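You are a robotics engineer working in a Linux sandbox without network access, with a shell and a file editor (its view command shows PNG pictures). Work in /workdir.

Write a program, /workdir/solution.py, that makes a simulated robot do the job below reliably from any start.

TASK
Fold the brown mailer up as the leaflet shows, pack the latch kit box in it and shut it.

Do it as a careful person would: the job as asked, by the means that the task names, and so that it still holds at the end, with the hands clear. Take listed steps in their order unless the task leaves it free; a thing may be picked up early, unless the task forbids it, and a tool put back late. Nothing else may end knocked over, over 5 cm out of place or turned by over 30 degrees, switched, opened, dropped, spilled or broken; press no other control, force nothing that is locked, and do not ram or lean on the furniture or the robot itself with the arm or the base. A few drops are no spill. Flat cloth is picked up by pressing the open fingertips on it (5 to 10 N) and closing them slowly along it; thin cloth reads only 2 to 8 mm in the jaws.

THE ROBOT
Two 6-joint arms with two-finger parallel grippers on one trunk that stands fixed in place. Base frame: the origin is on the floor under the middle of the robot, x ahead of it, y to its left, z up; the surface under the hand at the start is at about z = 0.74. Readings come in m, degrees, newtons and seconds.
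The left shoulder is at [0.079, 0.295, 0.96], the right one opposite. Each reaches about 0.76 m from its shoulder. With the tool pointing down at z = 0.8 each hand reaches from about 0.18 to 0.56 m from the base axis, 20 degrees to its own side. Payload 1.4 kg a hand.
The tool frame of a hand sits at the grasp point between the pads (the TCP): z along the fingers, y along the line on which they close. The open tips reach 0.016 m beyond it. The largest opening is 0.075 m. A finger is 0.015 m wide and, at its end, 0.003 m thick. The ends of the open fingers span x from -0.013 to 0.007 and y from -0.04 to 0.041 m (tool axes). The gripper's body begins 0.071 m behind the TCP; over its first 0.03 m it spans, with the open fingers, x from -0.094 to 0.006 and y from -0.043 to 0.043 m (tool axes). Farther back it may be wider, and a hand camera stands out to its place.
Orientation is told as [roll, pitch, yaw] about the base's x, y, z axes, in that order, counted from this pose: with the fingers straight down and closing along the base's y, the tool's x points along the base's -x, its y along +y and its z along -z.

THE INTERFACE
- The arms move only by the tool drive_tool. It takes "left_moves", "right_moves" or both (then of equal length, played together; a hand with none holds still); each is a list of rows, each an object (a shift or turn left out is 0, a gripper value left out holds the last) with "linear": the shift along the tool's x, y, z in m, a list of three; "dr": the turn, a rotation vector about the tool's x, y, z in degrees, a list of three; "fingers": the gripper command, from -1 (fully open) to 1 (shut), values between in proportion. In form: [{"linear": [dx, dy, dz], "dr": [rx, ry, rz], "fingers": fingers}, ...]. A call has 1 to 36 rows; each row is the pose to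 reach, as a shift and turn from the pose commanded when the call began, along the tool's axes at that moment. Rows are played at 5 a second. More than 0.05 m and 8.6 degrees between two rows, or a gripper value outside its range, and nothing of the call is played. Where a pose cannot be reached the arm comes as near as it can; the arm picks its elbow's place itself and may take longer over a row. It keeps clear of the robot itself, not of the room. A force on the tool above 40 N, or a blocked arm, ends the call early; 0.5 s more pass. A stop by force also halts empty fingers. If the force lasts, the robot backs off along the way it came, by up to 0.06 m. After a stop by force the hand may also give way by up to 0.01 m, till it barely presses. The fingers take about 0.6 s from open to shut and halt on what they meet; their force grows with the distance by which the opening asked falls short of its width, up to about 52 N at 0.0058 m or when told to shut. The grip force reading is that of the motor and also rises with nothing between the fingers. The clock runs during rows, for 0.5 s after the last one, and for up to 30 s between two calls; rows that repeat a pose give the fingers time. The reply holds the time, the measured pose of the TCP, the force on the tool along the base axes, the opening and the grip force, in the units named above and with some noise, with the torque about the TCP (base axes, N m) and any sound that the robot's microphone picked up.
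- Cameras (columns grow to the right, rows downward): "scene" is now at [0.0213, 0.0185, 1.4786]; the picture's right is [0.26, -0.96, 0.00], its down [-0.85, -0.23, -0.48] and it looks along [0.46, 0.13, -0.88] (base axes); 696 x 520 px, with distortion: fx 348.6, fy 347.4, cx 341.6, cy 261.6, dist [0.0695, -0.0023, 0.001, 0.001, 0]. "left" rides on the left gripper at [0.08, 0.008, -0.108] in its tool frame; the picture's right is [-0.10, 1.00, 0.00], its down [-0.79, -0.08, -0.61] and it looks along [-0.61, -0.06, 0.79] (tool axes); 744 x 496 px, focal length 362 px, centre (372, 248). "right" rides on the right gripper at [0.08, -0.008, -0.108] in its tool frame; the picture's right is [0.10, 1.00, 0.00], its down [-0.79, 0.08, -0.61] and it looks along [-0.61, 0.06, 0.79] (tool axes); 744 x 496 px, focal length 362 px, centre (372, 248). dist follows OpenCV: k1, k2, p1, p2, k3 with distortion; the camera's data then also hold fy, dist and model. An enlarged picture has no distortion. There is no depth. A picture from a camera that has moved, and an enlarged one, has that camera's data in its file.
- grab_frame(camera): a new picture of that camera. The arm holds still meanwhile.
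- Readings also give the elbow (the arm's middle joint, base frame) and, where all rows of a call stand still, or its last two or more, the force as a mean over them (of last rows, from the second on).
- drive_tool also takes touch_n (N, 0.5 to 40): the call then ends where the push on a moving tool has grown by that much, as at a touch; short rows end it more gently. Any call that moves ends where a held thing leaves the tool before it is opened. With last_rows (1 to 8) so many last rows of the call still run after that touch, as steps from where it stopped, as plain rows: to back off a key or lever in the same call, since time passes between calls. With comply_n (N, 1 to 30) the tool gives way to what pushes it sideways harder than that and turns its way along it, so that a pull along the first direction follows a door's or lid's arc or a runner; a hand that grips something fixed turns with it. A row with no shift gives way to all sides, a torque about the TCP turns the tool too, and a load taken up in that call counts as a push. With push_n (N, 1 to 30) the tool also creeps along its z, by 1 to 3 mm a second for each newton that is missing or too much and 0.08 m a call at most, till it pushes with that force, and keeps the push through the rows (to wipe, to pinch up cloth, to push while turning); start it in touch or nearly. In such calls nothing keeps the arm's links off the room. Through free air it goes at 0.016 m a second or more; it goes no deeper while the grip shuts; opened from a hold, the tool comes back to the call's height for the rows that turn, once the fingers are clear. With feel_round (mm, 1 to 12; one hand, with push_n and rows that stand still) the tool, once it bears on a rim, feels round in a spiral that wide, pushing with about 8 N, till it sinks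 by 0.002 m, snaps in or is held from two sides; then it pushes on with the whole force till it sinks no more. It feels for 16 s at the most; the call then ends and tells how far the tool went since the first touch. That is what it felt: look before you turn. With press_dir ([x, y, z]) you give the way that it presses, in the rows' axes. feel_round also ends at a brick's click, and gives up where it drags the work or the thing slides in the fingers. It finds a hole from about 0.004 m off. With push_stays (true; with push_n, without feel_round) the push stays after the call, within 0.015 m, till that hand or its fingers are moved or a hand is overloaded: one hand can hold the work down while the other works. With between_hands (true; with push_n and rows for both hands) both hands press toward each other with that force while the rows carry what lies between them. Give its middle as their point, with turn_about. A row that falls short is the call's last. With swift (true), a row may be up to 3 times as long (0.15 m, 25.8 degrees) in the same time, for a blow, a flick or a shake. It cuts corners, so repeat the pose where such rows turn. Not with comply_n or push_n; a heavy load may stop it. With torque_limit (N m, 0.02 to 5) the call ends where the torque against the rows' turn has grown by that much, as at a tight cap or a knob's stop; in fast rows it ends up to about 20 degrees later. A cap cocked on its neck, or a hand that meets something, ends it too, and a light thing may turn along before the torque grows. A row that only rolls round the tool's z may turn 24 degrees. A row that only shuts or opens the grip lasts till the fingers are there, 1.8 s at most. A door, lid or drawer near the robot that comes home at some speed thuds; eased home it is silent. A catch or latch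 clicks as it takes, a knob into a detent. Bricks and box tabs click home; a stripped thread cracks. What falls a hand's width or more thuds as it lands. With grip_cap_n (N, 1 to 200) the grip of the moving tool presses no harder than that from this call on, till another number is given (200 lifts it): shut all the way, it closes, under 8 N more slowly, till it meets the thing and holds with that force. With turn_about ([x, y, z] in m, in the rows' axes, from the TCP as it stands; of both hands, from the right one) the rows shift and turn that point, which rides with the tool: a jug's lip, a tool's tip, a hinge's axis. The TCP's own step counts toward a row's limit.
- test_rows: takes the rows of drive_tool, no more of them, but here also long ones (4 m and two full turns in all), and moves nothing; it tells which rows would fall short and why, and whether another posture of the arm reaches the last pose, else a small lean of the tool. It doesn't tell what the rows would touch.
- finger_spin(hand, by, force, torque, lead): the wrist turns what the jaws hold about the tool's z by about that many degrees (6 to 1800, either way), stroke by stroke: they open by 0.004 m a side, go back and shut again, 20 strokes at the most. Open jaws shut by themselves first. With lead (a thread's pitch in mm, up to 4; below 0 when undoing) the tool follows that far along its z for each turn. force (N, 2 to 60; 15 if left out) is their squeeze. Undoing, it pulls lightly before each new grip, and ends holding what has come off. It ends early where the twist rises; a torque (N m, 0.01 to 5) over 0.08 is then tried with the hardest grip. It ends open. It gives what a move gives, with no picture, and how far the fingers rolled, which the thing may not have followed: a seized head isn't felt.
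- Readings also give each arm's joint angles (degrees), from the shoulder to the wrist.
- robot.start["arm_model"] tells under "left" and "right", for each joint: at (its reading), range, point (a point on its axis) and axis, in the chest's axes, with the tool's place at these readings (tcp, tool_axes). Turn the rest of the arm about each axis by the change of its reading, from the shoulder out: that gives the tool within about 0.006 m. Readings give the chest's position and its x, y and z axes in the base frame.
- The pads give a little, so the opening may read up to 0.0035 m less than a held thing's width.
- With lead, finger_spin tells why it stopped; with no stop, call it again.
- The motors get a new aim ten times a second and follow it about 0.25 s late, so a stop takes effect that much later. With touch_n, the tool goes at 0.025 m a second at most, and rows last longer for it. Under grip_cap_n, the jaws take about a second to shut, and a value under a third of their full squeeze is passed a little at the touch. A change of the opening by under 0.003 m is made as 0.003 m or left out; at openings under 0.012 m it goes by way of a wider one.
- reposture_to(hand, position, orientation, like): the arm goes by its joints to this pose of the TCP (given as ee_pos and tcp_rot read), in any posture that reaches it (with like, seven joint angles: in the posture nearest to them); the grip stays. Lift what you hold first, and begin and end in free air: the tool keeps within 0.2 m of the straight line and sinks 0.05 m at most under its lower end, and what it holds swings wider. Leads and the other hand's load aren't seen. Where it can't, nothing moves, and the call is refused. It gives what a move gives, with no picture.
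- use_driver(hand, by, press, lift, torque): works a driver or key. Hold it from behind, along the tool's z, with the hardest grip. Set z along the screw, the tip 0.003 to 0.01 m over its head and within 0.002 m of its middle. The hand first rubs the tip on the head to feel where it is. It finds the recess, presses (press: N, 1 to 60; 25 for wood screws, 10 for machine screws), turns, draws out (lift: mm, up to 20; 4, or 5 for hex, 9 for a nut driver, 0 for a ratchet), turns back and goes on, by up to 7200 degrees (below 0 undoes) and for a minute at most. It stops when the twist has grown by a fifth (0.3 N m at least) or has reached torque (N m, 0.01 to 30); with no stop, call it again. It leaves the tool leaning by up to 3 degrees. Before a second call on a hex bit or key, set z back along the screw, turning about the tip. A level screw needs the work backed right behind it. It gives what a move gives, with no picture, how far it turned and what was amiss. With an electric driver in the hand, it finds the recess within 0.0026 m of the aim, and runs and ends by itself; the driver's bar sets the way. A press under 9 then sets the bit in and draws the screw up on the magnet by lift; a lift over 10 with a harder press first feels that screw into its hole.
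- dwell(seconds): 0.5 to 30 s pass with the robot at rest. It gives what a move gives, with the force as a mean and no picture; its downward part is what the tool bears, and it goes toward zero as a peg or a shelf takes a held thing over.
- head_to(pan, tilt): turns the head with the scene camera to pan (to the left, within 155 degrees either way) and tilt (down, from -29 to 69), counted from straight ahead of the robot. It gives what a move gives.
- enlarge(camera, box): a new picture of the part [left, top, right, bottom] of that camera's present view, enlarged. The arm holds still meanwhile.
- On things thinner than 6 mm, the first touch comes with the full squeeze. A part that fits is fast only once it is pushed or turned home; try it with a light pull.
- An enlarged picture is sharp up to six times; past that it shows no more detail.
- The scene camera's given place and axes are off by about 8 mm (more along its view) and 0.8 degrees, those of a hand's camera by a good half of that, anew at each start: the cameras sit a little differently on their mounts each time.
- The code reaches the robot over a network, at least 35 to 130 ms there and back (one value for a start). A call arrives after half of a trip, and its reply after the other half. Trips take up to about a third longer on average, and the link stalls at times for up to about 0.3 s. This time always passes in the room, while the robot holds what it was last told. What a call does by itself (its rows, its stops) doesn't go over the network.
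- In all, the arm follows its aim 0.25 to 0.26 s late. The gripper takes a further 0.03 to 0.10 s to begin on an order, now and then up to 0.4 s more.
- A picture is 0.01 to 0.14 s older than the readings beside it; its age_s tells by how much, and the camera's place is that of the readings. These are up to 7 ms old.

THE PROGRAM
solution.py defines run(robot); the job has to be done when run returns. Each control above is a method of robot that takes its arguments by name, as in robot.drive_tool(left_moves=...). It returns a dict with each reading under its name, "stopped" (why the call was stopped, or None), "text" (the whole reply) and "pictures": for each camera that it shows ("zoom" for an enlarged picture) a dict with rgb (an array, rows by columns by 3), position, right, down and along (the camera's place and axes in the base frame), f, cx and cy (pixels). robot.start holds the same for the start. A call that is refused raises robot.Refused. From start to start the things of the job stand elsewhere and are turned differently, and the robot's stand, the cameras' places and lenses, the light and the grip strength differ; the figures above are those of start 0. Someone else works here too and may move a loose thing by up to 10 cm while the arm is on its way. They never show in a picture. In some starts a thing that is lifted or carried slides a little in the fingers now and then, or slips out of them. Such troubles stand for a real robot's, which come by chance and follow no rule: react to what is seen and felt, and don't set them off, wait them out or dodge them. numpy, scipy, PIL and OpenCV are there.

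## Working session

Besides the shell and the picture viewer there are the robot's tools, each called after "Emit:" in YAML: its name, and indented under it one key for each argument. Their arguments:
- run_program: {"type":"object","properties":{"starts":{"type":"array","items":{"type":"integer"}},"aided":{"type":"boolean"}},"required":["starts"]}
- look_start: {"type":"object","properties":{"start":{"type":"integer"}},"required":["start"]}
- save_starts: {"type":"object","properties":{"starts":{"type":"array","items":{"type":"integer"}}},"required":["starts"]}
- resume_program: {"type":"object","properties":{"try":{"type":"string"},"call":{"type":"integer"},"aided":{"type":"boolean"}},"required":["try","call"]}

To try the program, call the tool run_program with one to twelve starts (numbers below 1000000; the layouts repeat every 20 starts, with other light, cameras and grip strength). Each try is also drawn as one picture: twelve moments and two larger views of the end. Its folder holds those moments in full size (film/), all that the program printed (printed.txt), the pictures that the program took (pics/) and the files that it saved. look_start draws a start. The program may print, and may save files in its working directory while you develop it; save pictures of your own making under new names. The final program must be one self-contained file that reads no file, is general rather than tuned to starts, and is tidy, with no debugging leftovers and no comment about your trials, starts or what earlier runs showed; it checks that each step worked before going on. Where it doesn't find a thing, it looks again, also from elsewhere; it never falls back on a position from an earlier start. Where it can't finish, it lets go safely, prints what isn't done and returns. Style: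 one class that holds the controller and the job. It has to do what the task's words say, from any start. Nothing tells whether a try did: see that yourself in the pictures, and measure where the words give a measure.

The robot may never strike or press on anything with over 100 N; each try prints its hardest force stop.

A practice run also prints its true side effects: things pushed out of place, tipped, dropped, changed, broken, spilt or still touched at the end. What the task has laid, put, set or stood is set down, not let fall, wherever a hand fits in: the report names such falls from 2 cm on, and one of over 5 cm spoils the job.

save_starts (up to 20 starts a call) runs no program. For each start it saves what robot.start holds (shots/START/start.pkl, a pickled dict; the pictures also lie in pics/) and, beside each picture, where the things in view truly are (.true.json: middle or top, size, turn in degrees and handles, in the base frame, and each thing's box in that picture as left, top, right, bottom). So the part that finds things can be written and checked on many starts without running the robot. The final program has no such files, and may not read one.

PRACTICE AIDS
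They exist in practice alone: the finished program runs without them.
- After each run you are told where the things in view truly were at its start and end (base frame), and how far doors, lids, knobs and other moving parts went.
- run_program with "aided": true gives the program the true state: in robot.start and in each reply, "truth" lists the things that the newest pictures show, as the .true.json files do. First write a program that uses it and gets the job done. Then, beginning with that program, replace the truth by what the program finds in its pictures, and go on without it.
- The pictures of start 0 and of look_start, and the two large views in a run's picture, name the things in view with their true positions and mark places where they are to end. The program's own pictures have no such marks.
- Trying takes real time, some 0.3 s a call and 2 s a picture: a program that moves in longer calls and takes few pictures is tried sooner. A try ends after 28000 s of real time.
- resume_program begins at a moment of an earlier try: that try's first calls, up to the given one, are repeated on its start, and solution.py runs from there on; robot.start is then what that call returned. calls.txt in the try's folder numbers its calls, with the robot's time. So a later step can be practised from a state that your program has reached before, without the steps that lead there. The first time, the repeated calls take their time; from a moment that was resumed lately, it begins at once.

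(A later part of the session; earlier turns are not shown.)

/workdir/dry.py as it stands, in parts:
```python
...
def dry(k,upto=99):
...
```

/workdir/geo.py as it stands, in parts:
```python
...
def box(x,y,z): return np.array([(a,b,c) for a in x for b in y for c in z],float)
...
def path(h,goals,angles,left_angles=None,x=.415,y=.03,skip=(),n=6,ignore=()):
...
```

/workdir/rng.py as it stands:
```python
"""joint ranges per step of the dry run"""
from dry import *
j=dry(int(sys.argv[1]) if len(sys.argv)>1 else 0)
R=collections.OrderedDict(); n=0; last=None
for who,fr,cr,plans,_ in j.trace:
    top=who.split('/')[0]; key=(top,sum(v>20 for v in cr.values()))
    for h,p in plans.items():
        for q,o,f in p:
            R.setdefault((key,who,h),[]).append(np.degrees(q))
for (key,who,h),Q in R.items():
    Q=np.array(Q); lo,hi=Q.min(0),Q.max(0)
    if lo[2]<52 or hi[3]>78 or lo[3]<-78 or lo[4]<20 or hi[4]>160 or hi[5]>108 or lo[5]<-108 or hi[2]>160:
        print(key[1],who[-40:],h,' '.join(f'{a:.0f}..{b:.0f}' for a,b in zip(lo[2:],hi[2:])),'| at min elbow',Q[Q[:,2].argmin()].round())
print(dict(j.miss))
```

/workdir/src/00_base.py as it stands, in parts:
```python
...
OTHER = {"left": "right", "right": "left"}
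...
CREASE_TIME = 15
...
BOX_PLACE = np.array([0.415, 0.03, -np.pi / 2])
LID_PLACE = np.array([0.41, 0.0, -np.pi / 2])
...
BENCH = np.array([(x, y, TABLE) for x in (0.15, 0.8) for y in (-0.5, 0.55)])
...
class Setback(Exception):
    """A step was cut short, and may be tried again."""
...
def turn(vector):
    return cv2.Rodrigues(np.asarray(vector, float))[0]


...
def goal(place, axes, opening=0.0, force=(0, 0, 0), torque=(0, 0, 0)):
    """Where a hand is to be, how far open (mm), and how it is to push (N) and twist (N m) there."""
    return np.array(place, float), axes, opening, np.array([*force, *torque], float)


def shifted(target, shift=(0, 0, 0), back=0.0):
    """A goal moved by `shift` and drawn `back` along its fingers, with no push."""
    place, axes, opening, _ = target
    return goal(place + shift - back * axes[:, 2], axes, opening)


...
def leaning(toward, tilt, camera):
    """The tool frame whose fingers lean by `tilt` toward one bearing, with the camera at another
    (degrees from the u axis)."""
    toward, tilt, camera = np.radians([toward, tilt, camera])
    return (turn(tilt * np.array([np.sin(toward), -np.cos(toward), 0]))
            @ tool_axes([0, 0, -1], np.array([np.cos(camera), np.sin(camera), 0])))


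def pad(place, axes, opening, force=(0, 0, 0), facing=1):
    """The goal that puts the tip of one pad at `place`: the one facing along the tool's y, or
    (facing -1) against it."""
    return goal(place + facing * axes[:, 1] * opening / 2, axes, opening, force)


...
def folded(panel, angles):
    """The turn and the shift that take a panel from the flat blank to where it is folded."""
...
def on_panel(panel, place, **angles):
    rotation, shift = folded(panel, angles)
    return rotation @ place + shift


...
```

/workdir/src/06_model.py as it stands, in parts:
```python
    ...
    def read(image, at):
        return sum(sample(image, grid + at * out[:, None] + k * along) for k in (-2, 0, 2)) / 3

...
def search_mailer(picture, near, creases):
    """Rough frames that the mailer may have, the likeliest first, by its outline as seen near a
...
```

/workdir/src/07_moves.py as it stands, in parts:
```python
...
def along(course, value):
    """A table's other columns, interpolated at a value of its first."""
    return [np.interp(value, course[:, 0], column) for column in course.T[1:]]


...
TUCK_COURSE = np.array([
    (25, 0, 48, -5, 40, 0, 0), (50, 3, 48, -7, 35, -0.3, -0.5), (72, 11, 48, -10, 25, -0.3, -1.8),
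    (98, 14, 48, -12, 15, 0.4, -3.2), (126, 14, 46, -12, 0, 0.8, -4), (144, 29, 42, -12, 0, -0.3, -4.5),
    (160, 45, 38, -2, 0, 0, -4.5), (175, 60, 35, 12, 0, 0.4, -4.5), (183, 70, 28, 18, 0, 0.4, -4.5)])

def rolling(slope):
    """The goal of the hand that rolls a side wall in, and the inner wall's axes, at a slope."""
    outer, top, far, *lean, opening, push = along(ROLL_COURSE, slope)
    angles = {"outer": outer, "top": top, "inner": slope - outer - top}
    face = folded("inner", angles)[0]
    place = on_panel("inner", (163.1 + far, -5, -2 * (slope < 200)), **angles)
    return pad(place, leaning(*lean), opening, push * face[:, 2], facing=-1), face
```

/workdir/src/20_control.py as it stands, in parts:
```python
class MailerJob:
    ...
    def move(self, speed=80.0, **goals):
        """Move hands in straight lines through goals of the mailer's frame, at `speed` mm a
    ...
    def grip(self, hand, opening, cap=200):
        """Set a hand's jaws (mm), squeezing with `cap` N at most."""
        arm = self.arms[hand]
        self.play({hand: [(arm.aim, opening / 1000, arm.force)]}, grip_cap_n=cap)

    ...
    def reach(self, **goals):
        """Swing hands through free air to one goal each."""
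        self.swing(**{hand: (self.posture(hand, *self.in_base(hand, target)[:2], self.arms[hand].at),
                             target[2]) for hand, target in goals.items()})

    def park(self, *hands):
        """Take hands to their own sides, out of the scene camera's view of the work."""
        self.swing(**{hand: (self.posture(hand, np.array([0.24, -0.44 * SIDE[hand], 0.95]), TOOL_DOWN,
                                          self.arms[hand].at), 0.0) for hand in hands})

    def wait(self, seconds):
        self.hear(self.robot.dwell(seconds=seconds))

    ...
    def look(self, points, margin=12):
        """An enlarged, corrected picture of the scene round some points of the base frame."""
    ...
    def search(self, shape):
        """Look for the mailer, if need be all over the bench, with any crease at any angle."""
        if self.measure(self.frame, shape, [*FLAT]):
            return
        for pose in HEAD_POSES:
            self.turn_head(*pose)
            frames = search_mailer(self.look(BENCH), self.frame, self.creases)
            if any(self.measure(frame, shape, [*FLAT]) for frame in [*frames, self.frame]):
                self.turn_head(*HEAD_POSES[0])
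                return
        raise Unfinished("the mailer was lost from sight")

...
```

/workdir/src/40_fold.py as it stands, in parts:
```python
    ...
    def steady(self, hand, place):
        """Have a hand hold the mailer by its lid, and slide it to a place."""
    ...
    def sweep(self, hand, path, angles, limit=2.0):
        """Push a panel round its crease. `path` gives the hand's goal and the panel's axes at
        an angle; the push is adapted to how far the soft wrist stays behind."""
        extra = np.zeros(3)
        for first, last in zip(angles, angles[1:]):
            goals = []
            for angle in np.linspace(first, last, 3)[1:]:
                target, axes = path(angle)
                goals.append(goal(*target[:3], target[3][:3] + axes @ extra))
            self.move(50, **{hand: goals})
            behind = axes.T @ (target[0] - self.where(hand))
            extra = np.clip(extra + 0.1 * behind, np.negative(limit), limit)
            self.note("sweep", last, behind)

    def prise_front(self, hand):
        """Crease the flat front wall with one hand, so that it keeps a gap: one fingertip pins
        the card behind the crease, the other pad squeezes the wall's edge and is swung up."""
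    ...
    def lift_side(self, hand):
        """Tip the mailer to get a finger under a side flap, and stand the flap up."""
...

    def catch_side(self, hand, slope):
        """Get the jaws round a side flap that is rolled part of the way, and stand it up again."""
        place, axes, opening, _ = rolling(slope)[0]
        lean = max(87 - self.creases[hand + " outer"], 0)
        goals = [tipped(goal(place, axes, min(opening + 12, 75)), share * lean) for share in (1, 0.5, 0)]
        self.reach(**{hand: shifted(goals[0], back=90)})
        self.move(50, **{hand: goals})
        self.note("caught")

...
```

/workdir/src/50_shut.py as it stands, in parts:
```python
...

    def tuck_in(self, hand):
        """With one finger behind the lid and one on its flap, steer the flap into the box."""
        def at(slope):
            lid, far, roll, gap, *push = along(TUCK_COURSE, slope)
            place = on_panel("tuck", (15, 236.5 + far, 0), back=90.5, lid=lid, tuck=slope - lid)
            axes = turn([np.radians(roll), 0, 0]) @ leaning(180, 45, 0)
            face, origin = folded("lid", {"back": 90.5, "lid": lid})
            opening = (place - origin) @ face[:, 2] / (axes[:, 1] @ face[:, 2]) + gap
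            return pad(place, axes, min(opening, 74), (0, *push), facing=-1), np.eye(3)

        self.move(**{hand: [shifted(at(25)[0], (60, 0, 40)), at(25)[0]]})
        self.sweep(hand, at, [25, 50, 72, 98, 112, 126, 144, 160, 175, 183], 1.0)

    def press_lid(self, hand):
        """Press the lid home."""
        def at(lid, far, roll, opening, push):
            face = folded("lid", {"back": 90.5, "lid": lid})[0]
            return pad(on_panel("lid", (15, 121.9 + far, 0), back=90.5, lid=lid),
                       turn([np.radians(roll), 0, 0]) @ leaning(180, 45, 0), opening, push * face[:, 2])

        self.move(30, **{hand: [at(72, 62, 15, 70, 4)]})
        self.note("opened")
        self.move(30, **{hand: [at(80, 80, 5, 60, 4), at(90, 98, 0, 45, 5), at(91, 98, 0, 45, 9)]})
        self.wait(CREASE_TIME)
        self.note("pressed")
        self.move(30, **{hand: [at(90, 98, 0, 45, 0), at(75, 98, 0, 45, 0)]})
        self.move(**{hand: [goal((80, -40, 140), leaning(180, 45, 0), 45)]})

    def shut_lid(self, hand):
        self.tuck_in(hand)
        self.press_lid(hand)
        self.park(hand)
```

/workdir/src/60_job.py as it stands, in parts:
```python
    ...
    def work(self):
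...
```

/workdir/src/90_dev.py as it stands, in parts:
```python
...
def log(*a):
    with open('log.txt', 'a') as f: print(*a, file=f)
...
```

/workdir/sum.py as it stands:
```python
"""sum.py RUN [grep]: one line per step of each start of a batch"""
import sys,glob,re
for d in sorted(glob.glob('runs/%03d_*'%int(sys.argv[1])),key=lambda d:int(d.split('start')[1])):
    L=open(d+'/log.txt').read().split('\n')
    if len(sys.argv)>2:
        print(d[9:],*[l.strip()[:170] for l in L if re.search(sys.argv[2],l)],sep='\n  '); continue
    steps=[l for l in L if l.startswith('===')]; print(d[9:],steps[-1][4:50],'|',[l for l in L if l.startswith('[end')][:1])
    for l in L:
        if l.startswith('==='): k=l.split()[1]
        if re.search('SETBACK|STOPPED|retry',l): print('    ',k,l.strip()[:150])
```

```bash
cd /workdir; ls -d runs/08[6-9]*; for d in runs/08[67]*; do echo $d; grep -vE '^\[(26|55|85|110|120|150|165) ' $d/log.txt | cut -c1-170; done
```

```text
runs/086_start9
runs/087_start7
runs/086_start9
[50 [-3 -1  5]] lid=4.3 tuck=50 | 0 0 y0.1 | l:151 -47 132 F(-0 -1 0) o75
[72 [-2  0  2]] B=91 lid=10 tuck=62 | 0 -0 y0.1 | r:17 25 184 F(-0 3 2) o72
[98 [-1 -1 -1]] lid=12 tuck=83 | 0 -0 y0.1 | r:16 18 163 F(-1 0 4) o72
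[112 [0 2 1]] tuck=97 | 0 -0 y0.1 | r:15 14 151 F(-0 0 3) o61
[126 [1 0 0]] tuck=111 | -0 -1 y0.0 | r:14 16 144 F(1 -1 4) o50
[144 [ 1 -7 -7]] lid=18 tuck=116 | -0 -1 y0.0 | r:14 9 132 F(-0 2 5) o53
[160 [ 1 -6 -8]] lid=32 tuck=119 wL=86 | -0 -1 y0.0 | r:14 -4 117 F(1 2 6) o53
[175 [1 1 1]] lid=58 wL=88 | 0 -2 y-0.2 | r:14 -21 90 F(-1 0 4) o50
   STOPPED call 447 stopped in row 2 (right hand): the held thing left the tool; the commanded pose is now the []
[183 [0 0 3]] lid=69 | 1 -2 y-0.6 | r:15 -28 79 F(-3 2 4) o45
[opened] lid=85 tuck=95 | 2 -2 y-0.3 | r:21 -47 63 F(0 1 3) o70
[pressed] lid=91 tuck=88 | 3 -13 y-4.9 | r:21 -59 61 F(2 -0 12) o45
[after]  | 3 -15 y-3.8 | r:82 -43 137 F(-0 -0 -0) o45
[end] eLF=90 eRB=90 eRF=90 iL=89 iR=94 lid=91 oL=90 oR=90 tL=90 tR=86 tuck=88 wL=89 wR=90 | 3 -15 y-3.8 |
runs/087_start7
=== 9 call 279 t 565 real 1001: the left side wall is not rolled in
  measure 0.90 at [417.3  30.9 -90.3] err [ 0.2 -0.2  0.1] 
[steady] B=86 eLF=87 | -0 1 y-0.5 | l:163 -66 54 F(0 -0 -1) o0
[righted] F=85 | -0 1 y-0.5 | l:88 -90 92 F(-1 1 0) o0
[tipped] B=76 lid=0.1 oR=5.5 | 2 -0 y-0.2 UP11 t6 | l:248 -7 8 F(-0 -0 -0) o0 r:76 86 116 F(-0 -4 0) o2
[135 [-3  1 -1]] eLB=94 eLF=94 tL=28 | 1 -2 y0.1 | l:78 -3 98 F(1 -1 2) o46
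[180 [-2 -1  2]] iL=19 tL=67 | 0 -2 y-0.2 | l:71 -2 64 F(0 0 2) o65
[200 [ 3 -1 -2]] eLB=90 iL=44 tL=71 | 0 -2 y-0.2 | l:74 -3 45 F(-1 -1 3) o58
[220 [ 6  0 -6]] iL=65 tL=76 | 0 -2 y-0.3 | l:82 -4 32 F(-0 0 4) o50
[245 [ 2 -2  2]] iL=76 lid=5.2 tL=79 | 0 -2 y-0.2 | l:79 -3 22 F(-0 -0 2) o33
   STOPPED call 304 stopped in row 2 (left hand): the held thing left the tool; the commanded pose is now the  []
   STOPPED call 305 stopped in row 1 (left hand): the held thing left the tool; the commanded pose is now the  []
[closed] B=84 iL=109 tL=71 | -0 -1 y-0.4 | l:87 -2 17 F(1 -2 2) o10
[pinched] iL=112 tL=68 | -0 -1 y-0.4 | l:89 28 17 F(0 -1 4) o9
   call 310 heard click, click
[pressed] F=88 iL=99 lid=3.0 tL=82 | -0 -1 y-0.4 | l:91 25 12 F(0 -4 25) o9
[pressed] B=87 iL=89 tL=91 | -0 -1 y-0.4 | l:94 21 6 F(-0 -3 28) o22 r:66 62 114 F(1 0 7) o2
[pressed] lid=1.4 | -0 -1 y-0.4 | l:90 28 15 F(-1 0 -0) o22
  measure 0.94 at [416.   30.9 -90.9] err [-0.1 -0.2  0.1] tL=84/90 eLF=85/90 iL=94/89 eLB=81/90
=== 10 call 316 t 632 real 1187: the right side wall is not rolled in
[lid] wL=4.7 | -0 -0 y0.1 | l:64 63 115 F(1 3 -0) o2
  measure 0.93 at [415.7  30.7 -90.6] err [-0.2 -0.1  0.1] tL=84/90 eLB=82/90 iL=93/89 eLF=82/90
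[steady]  | -0 -0 y0.0 | l:65 63 114 F(1 2 8) o2 r:146 62 169 F(1 -0 -1) o70
[tipped] lid=-0.5 | -4 1 y-0.3 UP10 t6 | l:77 67 118 F(-0 -2 -0) o2 r:246 -6 9 F(-0 0 0) o0
[135 [-3  2 -2]] tR=33 | -1 2 y-0.2 UP1 t1 | r:77 -5 98 F(2 -1 2) o46
[180 [ 2  2 -4]] iR=12 oR=88 tR=82 | -0 1 y0.0 | r:74 -5 58 F(1 -1 2) o66
[200 [ 4  1 -2]] B=88 iR=21 oR=86 tR=92 | -0 1 y0.0 | r:74 -4 46 F(1 -1 3) o58
[220 [ 2 -5  0]] iR=35 | -0 1 y0.0 | r:75 0 34 F(1 -0 2) o50
[245 [ 5 -7  1]] iR=52 oR=89 tR=98 | -0 1 y0.0 | r:81 1 25 F(2 -3 3) o33
[closed] iR=98 tR=73 | -1 2 y0.0 | r:86 0 25 F(3 -4 9) o14
[pinched] iR=91 tR=78 | -1 2 y-0.0 | r:86 30 16 F(2 -2 7) o19
[pressed]  | -1 2 y-0.0 | r:90 27 11 F(3 -3 26) o19
[pinched]  | -1 2 y-0.0 | r:87 31 16 F(1 -0 0) o19
[pressed] iR=90 | -1 2 y0.1 | r:91 28 13 F(1 -3 25) o19
[pinched]  | -1 2 y0.1 | r:87 31 17 F(-0 0 -1) o19
[pressed] tR=79 | -1 2 y0.1 | r:90 27 12 F(3 -3 26) o19
[pressed] iR=82 tR=85 | -1 2 y0.1 | r:93 25 7 F(2 -2 29) o22
[pressed]  | -1 2 y0.1 | r:86 32 16 F(-1 1 -0) o22
  measure 0.94 at [410.   28.8 -90.6] err [ 0.2 -0.3  0.3] tL=85/90 tR=91/52 eLB=82/90 iR=5/53
--- retry call 364
[steady] eRF=85 iR=53 oR=51 tR=52 | -0 -0 y-0.2 UP0 t1 | r:189 -25 110 F(-1 1 0) o22
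[caught] eRB=88 eRF=88 oR=69 | -0 -0 y-0.1 UP0 t1 | r:79 -3 59 F(1 -1 -0) o75
   STOPPED call 368 stopped in row 3 (right hand): the held thing left the tool; the commanded pose is now the []
[180 [11  2 -7]] iR=72 tR=39 | -0 -1 y-0.3 | r:83 -5 55 F(2 -1 2) o65
[200 [15  1  1]] iR=103 tR=13 | -0 -1 y-0.3 | r:84 -5 52 F(5 -4 10) o61
[220 [19  0  7]] eRB=102 eRF=101 iR=105 oR=71 | -0 -1 y-0.3 | r:84 -4 50 F(8 -10 17) o61
[245 [27 -3 12]] B=91 F=91 eRB=118 eRF=118 lid=-3.2 oR=77 tL=90 | -0 -1 y-0.2 | l:66 60 113 F(0 -1 10) o2 r:81 -2 49 F(5 -8 20) o61
[closed] eRB=114 eRF=89 oR=75 | -0 -0 y-0.2 | r:80 -4 48 F(2 -8 19) o61
[pinched] eRB=102 iR=95 lid=3.8 oR=77 tR=26 | -6 30 y4.9 | l:73 83 113 F(1 3 6) o2 r:73 41 35 F(-0 -2 4) o60
[pressed] eRB=95 iR=99 tR=23 wL=2.9 | -4 27 y4.6 | l:72 80 113 F(0 1 5) o2 r:77 35 16 F(-3 0 18) o58
[pinched] eRB=89 iR=112 lid=1.5 tR=9.0 | -2 23 y3.8 | l:69 77 113 F(-1 2 6) o2 r:76 33 19 F(-3 0 -2) o57
[pressed] iR=110 tR=12 | -2 23 y3.8 | r:80 30 16 F(-2 -1 22) o57
[pinched] oR=79 | -1 21 y4.6 | r:76 33 19 F(-4 0 -1) o57
[pressed] iR=108 tR=14 | -1 21 y4.7 | r:80 30 15 F(-2 -2 23) o57
[pressed] iR=120 tR=1.7 | -0 21 y4.7 | r:84 27 10 F(-3 -4 27) o56
[pressed]  | 0 21 y4.7 | r:77 32 19 F(-3 1 -2) o56
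  measure 0.26 at [412.   29.7 -77.5] err [44.1 65.8  9.5] iR=90/120 oR=5/55 wL=6/0 tR=-12/-2 lid=-2/-6 tL=85/90 eLB=82/90 F=36/91 B=-8/86
SETBACK the mailer is not as expected ['locate']
[at setback] B=86 eRB=84 lid=-6.4 oR=55 tR=-2.4 wL=0.2 | 65 -41 y3.7 UP58 t20 | l:31 30 136 F(-9 -2 6) o3 r:149 -32 114 F(-12 1 -7) o56
  measure 0.96 at [398.8  12.8 -94.2] err [-0.  -0.5  0.3] iR=12/58 tR=64/14 tL=85/90 eLF=80/90 oR=34/40 eLB=81/90
--- retry call 407
[lid] B=88 eRF=87 iR=58 lid=-0.4 oR=40 tR=14 wL=4.3 | -0 -1 y0.0 | l:63 61 116 F(0 0 0) o2
  measure 0.95 at [397.9  12.4 -93.8] err [ 0.2 -0.6  0.3] eLB=81/90 eLF=82/90
  measure 0.91 at [423.8  29.3 -90. ] err [ 0.2 -0.8  0.2] eLB=81/90 eLF=81/90
[steady]  | -0 0 y0.1 UP1 t1 | l:64 62 113 F(1 0 9) o2
[caught] eRB=88 iR=62 lid=1.3 oR=68 tR=19 | -0 0 y0.3 UP1 t2 | r:81 -2 79 F(0 -0 1) o75
[180 [18 -4  4]] oR=58 tR=41 | 0 0 y0.0 | r:91 2 66 F(5 -2 8) o67
[200 [36 -6 -8]] eRB=84 eRF=87 iR=64 oR=42 tR=57 | -0 0 y0.0 | r:107 2 51 F(8 -3 11) o59
[220 [37 -7 -7]] eRB=92 iR=74 oR=45 tR=48 | -0 0 y0.1 | r:106 2 51 F(7 -6 17) o58
[245 [39 -7 -6]] eRB=121 eRF=129 iR=92 oR=51 tR=29 | -0 0 y0.1 | r:103 2 52 F(9 -7 21) o58
[closed] eRB=117 eRF=126 iR=74 oR=49 tR=47 | -0 0 y0.1 | r:102 3 51 F(4 -8 19) o58
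[pinched] eRB=86 eRF=85 iR=69 oR=30 tR=57 | -7 28 y4.2 | l:73 84 114 F(3 3 6) o2 r:109 47 37 F(4 -1 7) o58
[pressed] eRB=76 eRF=80 iR=67 oR=3.3 tR=73 | -7 24 y3.2 | r:120 36 6 F(3 3 19) o61
[pinched] eRB=53 eRF=42 iL=91 iR=27 lid=3.3 oR=8.5 tR=88 wL=1.9 | -5 16 y5.1 | l:73 75 113 F(3 0 7) o2 r:132 34 15 F(4 0 1) o29
[pressed] eRB=71 iR=33 tR=82 | -5 16 y5.1 | r:135 32 13 F(5 -1 26) o30
[pinched] eRF=39 tR=81 | -5 17 y4.9 | r:132 34 14 F(3 -0 2) o29
[pressed] iR=37 lid=1.5 tR=78 | -5 17 y4.9 | r:136 31 11 F(6 -3 28) o30
   STOPPED call 442 stopped in row 1 (right hand): the held thing left the tool; the commanded pose is now the []
[pressed] eRF=19 oR=1.8 tL=87 tR=73 wL=3.6 | -8 17 y3.0 | r:139 26 7 F(10 -2 31) o21
[pressed]  | -8 17 y3.0 | r:133 31 13 F(6 1 3) o21
  measure 0.86 at [439.9  40.1 -90.3] err [-0.5 -0.8 -0.1] eLB=81/90 iR=15/53 eRF=85/21 tR=83/50 eLF=80/90
--- retry call 447
  measure 0.91 at [411.4  30.5 -90.2] err [-0.1 -0.8  0.5] iR=16/53 eLB=81/90 tR=82/50 eRF=84/21 eLF=81/90
[steady] eRF=21 iR=53 tR=50 | -2 0 y-0.5 UP1 t1 | l:65 61 113 F(1 -0 8) o2 r:187 -17 107 F(-1 1 0) o23
   STOPPED call 452 stopped in row 23 (right hand): the force on the tool passed its limit at 40 N (the readin ['stops so far: 1, the hardest at 40 N']
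SETBACK stopped in row 23 (right hand): the force on the tool passed its limit at 40 N (the readings are from after the stop); the commanded pose is now the measured one 
[at setback] eRF=42 iR=42 lid=-0.5 oR=5.3 tR=39 | -0 2 y-0.6 | l:64 62 115 F(0 1 0) o2 r:221 -9 56 F(1 2 4) o75
  measure 0.92 at [413.8  31.4 -90.5] err [ 0.1 -0.6  0.1] iR=8/42 eLF=82/90 tR=71/39 eLB=81/90
--- retry call 468
[lid] F=88 | -0 1 y-0.5 |
  measure 0.91 at [414.8  31.2 -90.8] err [-0.2 -0.5  0.1] eLB=81/90 eLF=81/90
[steady]  | -1 0 y-0.1 UP1 t1 | l:64 61 114 F(1 -1 8) o2
   STOPPED call 477 stopped in row 15 (right hand): the force on the tool passed its limit at 40 N (the readin ['stops so far: 2, the hardest at 40 N']
SETBACK stopped in row 15 (right hand): the force on the tool passed its limit at 40 N (the readings are from after the stop); the commanded pose is now the measured one 
[at setback]  | 1 2 y-0.4 UP1 t1 | l:63 62 117 F(-0 -0 -0) o2 r:372 61 30 F(-1 -0 -0) o75
  measure 0.92 at [417.   31.4 -90.8] err [-0.3 -0.6  0.1] iR=9/42 eLF=81/90 tR=69/39 eLB=81/90
[end] eLB=90 eLF=90 eRF=42 iL=92 iR=42 oL=90 oR=5.2 tL=87 tR=39 wL=6.7 | -1 0 y-0.1 |
```

```bash
cd /workdir; export OMP_NUM_THREADS=1; python3 show.py 86.9; python3 -c "
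from PIL import Image; print(Image.open('v/a.png').size)"
```

```text
[(0, 'a'), (1, 'a'), (2, 'sweep144'), (3, 'sweep160'), (4, 'sweep175'), (5, 'sweep183'), (6, 'opened'), (7, 'pressed'), (8, 'pressed'), (9, 'z'), (10, 'z')]Traceback (most recent call last):
  File "<string>", line 2, in <module>
    from PIL import Image; print(Image.open('v/a.png').size)
                                 ~~~~~~~~~~^^^^^^^^^^^
    fp = builtins.open(filename, "rb")
FileNotFoundError: [Errno 2] No such file or directory: 'v/a.png'
```

View /workdir/v/a.png

```text
The path /workdir/v/a.png does not exist. Please provide a valid path.
```

```bash
cd /workdir; export OMP_NUM_THREADS=1; cat show.py; ls -t v | head -3
```

```text
"""show.py RUN idx|tagprefix [o]: sheet of kept pictures, 'o' overlays the fit"""
from vt import *
import os
if os.path.exists('v/a.png'): os.remove('v/a.png')
def rundir(a): return sorted(glob.glob('runs/*'))[-1] if a=='-' else glob.glob('runs/%03d_start%s'%(int(a.split('.')[0]),(a.split('.')+['*'])[1]))[0]
def shots(run):
    S=[]
    with open(run+'/shots.pkl','rb') as f:
        while 1:
            try: t,p,fit,cl,tr,tf=pickle.load(f)
            except EOFError: return S
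            S.append((t,{**p,'rgb':cv2.imdecode(p['rgb'],1)},fit,None if cl is None else cv2.imdecode(cl,0),tr,tf))
def view_of(s):
    v=make_view(s[1],[]); v.clear=v.clear if s[3] is None else s[3]; return v
if __name__=='__main__':
    ims=[];lab=[]
    for spec in [a for a in sys.argv[1:] if a!='o']:
        r,_,idx=spec.partition('/'); S=shots(rundir(r))
        if not idx: print([(i,s[0]) for i,s in enumerate(S)]); continue
        for i in eval('np.r_[%s]'%idx):
            s=S[i]; ims.append(overlay(view_of(s),*s[2]) if 'o' in sys.argv and s[2] else gam(s[1]['rgb'],.75)); lab.append(f'{r}/{i} {s[0]}')
    n=len(ims); cols=1 if n==1 else 2 if n<=4 else 3 if n<=9 else 4
    if n: sheet(ims,cols,'v/a.png',{1:1.2,2:.9,3:.7,4:.55}[cols],lab)
b.png
leaf.png
all3.png
```

```bash
cd /workdir; export OMP_NUM_THREADS=1; python3 show.py 86.9/1:10
```

```text
(no output)
```

View /workdir/v/a.png

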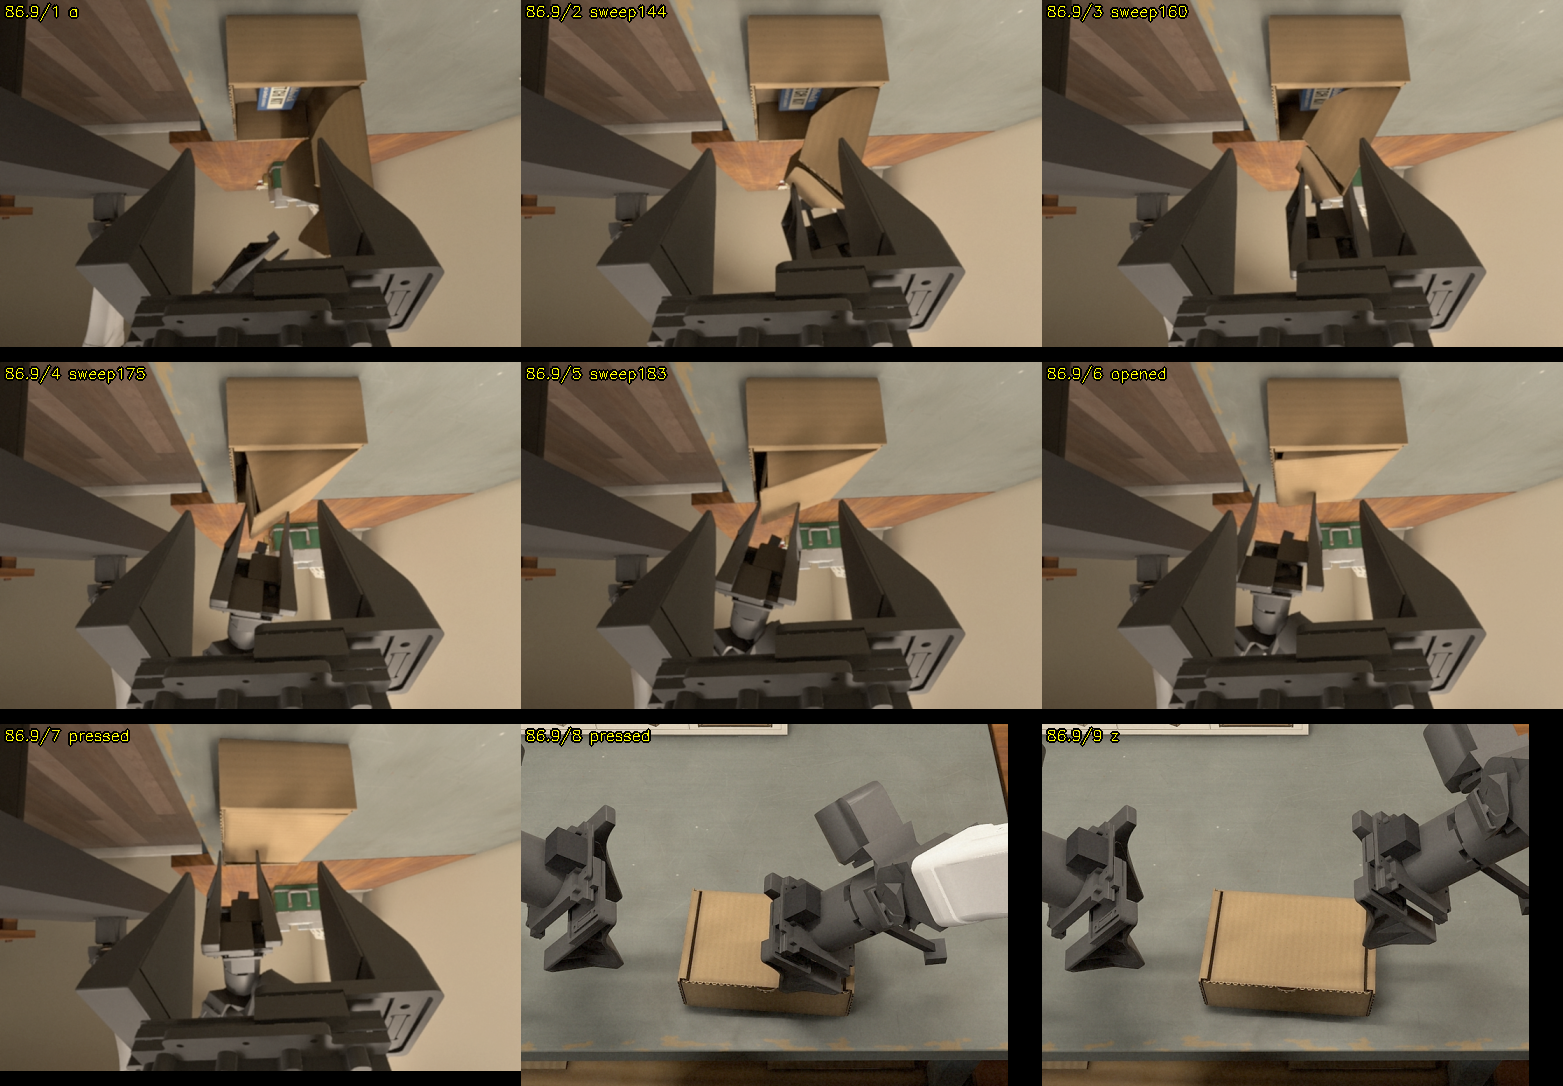

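```bash
cd /workdir; export OMP_NUM_THREADS=1; python3 - <<'E'
import glob,re,collections,numpy as np
M=collections.defaultdict(list)
for d in glob.glob('runs/085_*'):
    for l in open(d+'/log.txt'):
        if l.startswith('==='): st=int(l.split()[1])
        m=re.match(r'\[-?\d+ \[([^\]]*)\]\]',l)
        if m: M[st].append(np.linalg.norm([float(x) for x in m[1].split()]))
for k in sorted(M): print(k,np.sort(M[k])[-4:].round())
E
python3 sum.py 85 '^kit|^hover|^still|^dragged|\[dragged' | awk '/^start/{printf "\n%s: ",$0;next} /^  kit/{printf "K"} /^  hover/{printf "h"} /dragged/{printf "d"} /still/{printf "s"}'; echo; python3 sum.py 85 '^kit' | grep -v '\[5[45][0-9]\.[0-9]* *-2[23]' | cut -c1-90 | head -40
cat > /tmp/ik.py <<'E'
import sys; sys.path.insert(0,'/workdir')
from dry import *
np.set_printoptions(precision=2)
for s in (150,180,200,220,245,270):
    p,a,o,_=rolling(s)[0]; print(s,'inner',p+a[:,1]*o/2,'outer',p-a[:,1]*o/2)
for L in ((135,45,-90),(128,42,-90)):
    a=leaning(*L); print(a[:,1]*70,a[:,2])
E
python3 /tmp/ik.py
```

```text
3 [ 5.  5.  6. 10.]
4 [13. 13. 14. 14.]
5 [6. 6. 7. 7.]
6 [7. 7. 7. 8.]
7 [5. 5. 6. 7.]
8 [6. 6. 6. 6.]
9 [6. 7. 7. 7.]
10 [9. 9. 9. 9.]
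12 [7. 7. 7. 8.]
13 [ 8.  9.  9. 10.]
15 [11. 11. 11. 12.]

start0: sKhKdsKh
start1: sKhKdsKh
start2: sKhKddsKh
start3: sKhKddddsKh
start4: sKhKdsKh
start5: sKhKddsKh
start6: sKhKddsKh
start7: sKhKdsKh
start8: sKhKdsKh
start9: sKhKdsKh
start10: sKhKdsKh
start11: sKhKddsKh
start0
  kit [ 440.3 -119.2  178.2] ([0.454, -0.119, 0.754], -2.0, 0)
  kit [ 544.9 -231.4   59.2] ([0.558, -0.231, 0.754], 59.0, 0)
  kit [ 544.7 -230.1   58.9] ([0.558, -0.231, 0.754], 59.0, 0)
start1
  kit [ 332.8 -186.   138.4] ([0.332, -0.182, 0.754], 139.0, 0)
  kit [ 548.5 -230.1   59.4] ([0.548, -0.224, 0.754], 60.0, 0)
  kit [ 547.6 -229.6   59. ] ([0.548, -0.224, 0.754], 60.0, 0)
start2
  kit [ 358.3 -222.2   88.1] ([0.363, -0.219, 0.754], -92.0, 0)
  kit [ 552.6 -225.4   60. ] ([0.557, -0.221, 0.754], -120.0, 0)
  kit [ 551.9 -224.7   59.9] ([0.557, -0.221, 0.754], -120.0, 0)
start3
  kit [ 385.8 -184.4   91.4] ([0.387, -0.187, 0.754], 91.0, 0)
  kit [ 547.4 -227.2   59.5] ([0.548, -0.231, 0.754], 59.0, 0)
  kit [ 547.2 -226.5   59.2] ([0.548, -0.231, 0.754], 59.0, 0)
start4
  kit [480.9 -60.8 -17.6] ([0.471, -0.062, 0.754], -18.0, 0)
  kit [ 549.2 -232.7   59.6] ([0.538, -0.234, 0.754], 59.0, 0)
  kit [ 549.1 -231.6   59.3] ([0.538, -0.234, 0.754], 59.0, 0)
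start5
  kit [518.2 -62.1  27.6] ([0.516, -0.066, 0.754], -153.0, 0)
  kit [ 548.9 -227.1   59.6] ([0.546, -0.232, 0.754], -120.0, 0)
  kit [ 549.4 -227.7   59.7] ([0.546, -0.232, 0.754], -120.0, 0)
start6
  kit [464.2 -53.4 151.9] ([0.469, -0.056, 0.754], -29.0, 0)
  kit [ 544.5 -227.9   59.5] ([0.548, -0.233, 0.754], 59.0, 0)
  kit [ 545.5 -229.3   59.6] ([0.548, -0.233, 0.754], 59.0, 0)
start7
  kit [475.6  -3.6 135.1] ([0.466, -0.005, 0.754], -45.0, 0)
  kit [ 543.5 -232.4   59.9] ([0.532, -0.234, 0.754], -121.0, 0)
  kit [ 542.2 -231.1   59.6] ([0.532, -0.234, 0.754], -121.0, 0)
start8
  kit [ 382.2 -164.4  148.2] ([0.403, -0.169, 0.754], -32.0, 0)
  kit [ 541.3 -234.6   59.6] ([0.561, -0.239, 0.754], 59.0, 0)
  kit [ 540.6 -234.5   59.5] ([0.561, -0.239, 0.754], 59.0, 0)
start9
  kit [ 552.7 -173.5  115. ] ([0.556, -0.176, 0.754], -65.0, 0)
  kit [ 553.7 -227.1   59.4] ([0.557, -0.23, 0.754], -121.0, 0)
  kit [ 554.2 -227.2   59.3] ([0.557, -0.23, 0.754], -121.0, 0)
150 inner [50.17 -5.   95.17] outer [108.89   0.69  76.08]
180 inner [40.55 -5.   69.31] outer [104.78  -0.62  54.78]
200 inner [41.81 -5.   50.57] outer [99.01 -2.22 41.4 ]
220 inner [48.73 -5.   34.96] outer [98.48 -3.54 30.1 ]
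245 inner [63.58 -5.   18.87] outer [96.57 -5.19 19.5 ]
270 inner [85.  -5.  12.5] outer [95.  -5.  12.5]
[-59.75 -10.25  35.  ] [-0.5   0.5  -0.71]
[-63.18  -8.72  28.84] [-0.41  0.53 -0.74]
```

```bash
cd /workdir; export OMP_NUM_THREADS=1; python3 - <<'E'
def sub(p,a,b):
    s=open(p).read(); assert s.count(a)==1,(p,a,s.count(a)); open(p,'w').write(s.replace(a,b))
def between(p,a,b,new):
    s=open(p).read(); i=s.index(a); j=s.index(b,i) if b else len(s); open(p,'w').write(s[:i]+new+s[j:])
p='src/40_fold.py'
between(p,'    def catch_side(',None,'''    def catch_side(self, hand):
        """Get the jaws round a side flap that is rolled part of the way, and stand it up again."""
        if self.creases[hand + " outer"] > 80:
            goals = [goal(*rolling(245)[0][:2], 45)]
        else:
            goals = [pad(np.array([u, -5, 43]), leaning(135, 45, -90), 72, (-push, 0, 0))
                     for u, push in ((145, 0), (120, 0.5), (96, 1.5))]
        self.reach(**{hand: shifted(goals[0], back=90)})
        self.move(50, **{hand: goals})
        self.note("caught")

    def roll_side(self, hand):
        """Roll a side flap over the ears into the box."""
        self.steady(OTHER[hand], BOX_PLACE)
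        if self.creases[hand + " top"] + self.creases[hand + " inner"] < 50:
            self.lift_side(hand)
            self.sweep(hand, rolling, [135, 150, 165, 180, 200, 220, 245], 1.0)
        else:
            self.catch_side(hand)
            if self.creases[hand + " outer"] <= 80:
                self.sweep(hand, lambda slope: rolling(slope, 3), [200, 201, 220, 245], 1.0)
        self.move(**{hand: [rolling(245)[0], rolling(270)[0]]})
        self.note("closed")
        if self.gap(hand) > 25:
            raise Setback("the side wall did not close")
        self.latch(hand)

    def latch(self, hand):
        """Pinch a rolled wall's tabs to their slots, and press with the palm till both have
        clicked. Then seat them with the jaws open."""
        axes = leaning(90, 50, -90)

        def at(w, opening, press=0.0):
            return goal((88.5, 32, w), axes, opening, (0, 0, -press), (0.05 * press, 0, 0))

        for pinch in 3, 6, 3:
            self.grip(hand, 22)
            self.move(40, **{hand: [at(15, 22), at(15, 8.5), at(15, 8.5)]})
            self.note("pinched")
            self.grip(hand, 0, pinch)
            self.move(20, **{hand: [at(13, 0, 4), at(12, 0, 20), at(12, 0, 20)]})
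            self.note("pressed")
            self.move(20, **{hand: [at(15, 0)]})
            if self.clicks >= 2:
                break
        self.grip(hand, 22)
        self.move(20, **{hand: [at(13, 22, 4), at(12, 22, 24), at(12, 22, 24)]})
        self.note("pressed")
        self.move(20, **{hand: [at(16, 22)]})
        self.move(**{hand: [shifted(at(16, 22), back=100), goal((190, -30, 110), axes, 22)]})
''')
sub(p,'''            self.note("sweep", last, behind)
''','''            self.note("sweep", last, behind)
            if np.linalg.norm(behind) > 22:
                raise Setback("the card does not give way")
''')
p='src/07_moves.py'
sub(p,'def rolling(slope):','def rolling(slope, snug=0.0):')
sub(p,'''    """The goal of the hand that rolls a side wall in, and the inner wall's axes, at a slope."""''','''    """The goal of the hand that rolls a side wall in, and the inner wall's axes, at a slope. The
    jaws are closer by `snug`."""''')
sub(p,'leaning(*lean), opening, push','leaning(*lean), opening - snug, push')
p='src/50_shut.py'
between(p,'    def tuck_in(',None,'''    def tuck_in(self, hand):
        """With one finger behind the lid and one on its flap, steer the flap into the box. A lid
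        that leans forward already is taken up as it stands."""
        lean = self.creases["lid"] if self.creases["lid"] > 14 else 0.0

        def at(slope):
            lid, far, roll, gap, *push = along(TUCK_COURSE, slope)
            if lean > lid:
                lid, far, gap, push = lean, min(far, 38), 0, (0, np.interp(slope - lean, (70, 110), (0, -3)))
            place = on_panel("tuck", (15, 236.5 + far, 0), back=90.5, lid=lid, tuck=slope - lid)
            axes = turn([np.radians(roll), 0, 0]) @ leaning(180, 45, 0)
            face, origin = folded("lid", {"back": 90.5, "lid": lid})
            opening = (place - origin) @ face[:, 2] / (axes[:, 1] @ face[:, 2]) + gap
            return pad(place, axes, min(opening, 74), (0, *push), facing=-1), np.eye(3)

        first = lean + self.creases["tuck"] - 15 if lean else 25
        start = at(first)[0]
        if lean:
            self.reach(**{hand: shifted(start, (40, 0, 45))})
        self.move(**{hand: [shifted(start, (40, 0, 35)), start]})
        slopes = [slope for slope in (50, 72, 98, 112, 126, 144, 160, 175, 183) if slope > first + 5]
        self.sweep(hand, at, [first, *slopes], 1.0)

    def press_lid(self, hand):
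        """Press the lid home with the rear finger, while the front one lets the flap go."""
        def at(lid, roll, opening, press):
            place = on_panel("lid", (15, 121.9 + 60, 0), back=90.5, lid=lid)
            return goal(*pad(place, turn([np.radians(roll), 0, 0]) @ leaning(180, 45, 0), opening)[:3],
                        (0, 0, -press), (-press * opening / 2000, 0, 0))

        self.move(20, **{hand: [at(73, 12, 52, 7), at(78, 6, 64, 9)]})
        self.note("opened")
        self.move(20, **{hand: [at(84, 0, 74, 11), at(91, -4, 74, 14)]})
        self.wait(CREASE_TIME)
        self.note("pressed")
        self.move(30, **{hand: [at(90, -4, 74, 0), at(70, -4, 74, 0)]})
        self.move(**{hand: [shifted(at(70, -4, 74, 0), (40, 10, 70))]})

    def shut_lid(self, hand):
        self.tuck_in(hand)
        self.press_lid(hand)
        self.park(hand)
''')
p='src/20_control.py'
sub(p,'''            frames = search_mailer(self.look(BENCH), self.frame, self.creases)
''','''            frames = [frame for frame in search_mailer(self.look(BENCH), self.frame, self.creases)
                      if np.cos(frame[2] - self.frame[2]) > 0]
''')
E
cat > exp/all.py <<'E'
def experiment(j):
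    j.work()
E
cat > exp/v1.py <<'E'
def experiment(j):
    k = int(os.getcwd().split('start')[-1]); old = j.note; armed = {}
    if k % 3 == 1: armed[10 - k % 2] = 245
    if k % 3 == 2: armed[15] = 183 if k % 2 else 160
    def note(tag, *a):
        old(tag, *a)
        if tag == 'sweep' and armed.get(j.step) == a[0]:
            del armed[j.step]; raise Setback('FORCED')
    j.note = note
    j.work()
E
./mk.sh exp/v1.py; python3 rng.py 2>&1 | grep -E 'latch|shut|catch|^\{'; cat > /tmp/ik.py <<'E'
import sys; sys.path.insert(0,'/workdir')
from dry import *
j=dry(9)
for name,cr,f,fr in (('tuck',{'lid':36,'tuck':76},lambda:j.shut_lid('right'),LID_PLACE),('tuck',{'lid':51,'tuck':66},lambda:j.shut_lid('right'),LID_PLACE),('tuck',{'lid':20,'tuck':62},lambda:j.shut_lid('right'),LID_PLACE),('roll',{'right outer':51,'right top':50,'right inner':55},lambda:j.roll_side('right'),BOX_PLACE),('roll',{'left outer':51,'left top':50,'left inner':55},lambda:j.roll_side('left'),BOX_PLACE)):
    j.trace=[]; j.miss.clear(); j.frame=fr.copy(); j.creases.update(cr); f()
    for who,_,_,plans,_ in j.trace:
        for h,p in plans.items():
            Q=np.degrees([q for q,_,_ in p]); lo,hi=Q.min(0),Q.max(0)
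            if lo[2]<50 or hi[3]>78 or lo[3]<-78: print(name,who,h,lo.round(),hi.round())
    print(cr,dict(j.miss))
E
python3 /tmp/ik.py
```

```text
15 shut_lid/tuck_in right 41..130 3..80 44..48 -75..-57 | at min elbow [ 19.  43.  41.  80.  46. -63.]
15 shut_lid/tuck_in/sweep right 52..129 -10..67 45..63 -57..-51 | at min elbow [ 24.  42.  52.  67.  47. -57.]
{'crease_tuck right': 2}
{'lid': 36, 'tuck': 76} {}
{'lid': 51, 'tuck': 66} {}
{'lid': 20, 'tuck': 62} {}
{'right outer': 51, 'right top': 50, 'right inner': 55} {}
{'left outer': 51, 'left top': 50, 'left inner': 55} {}
```

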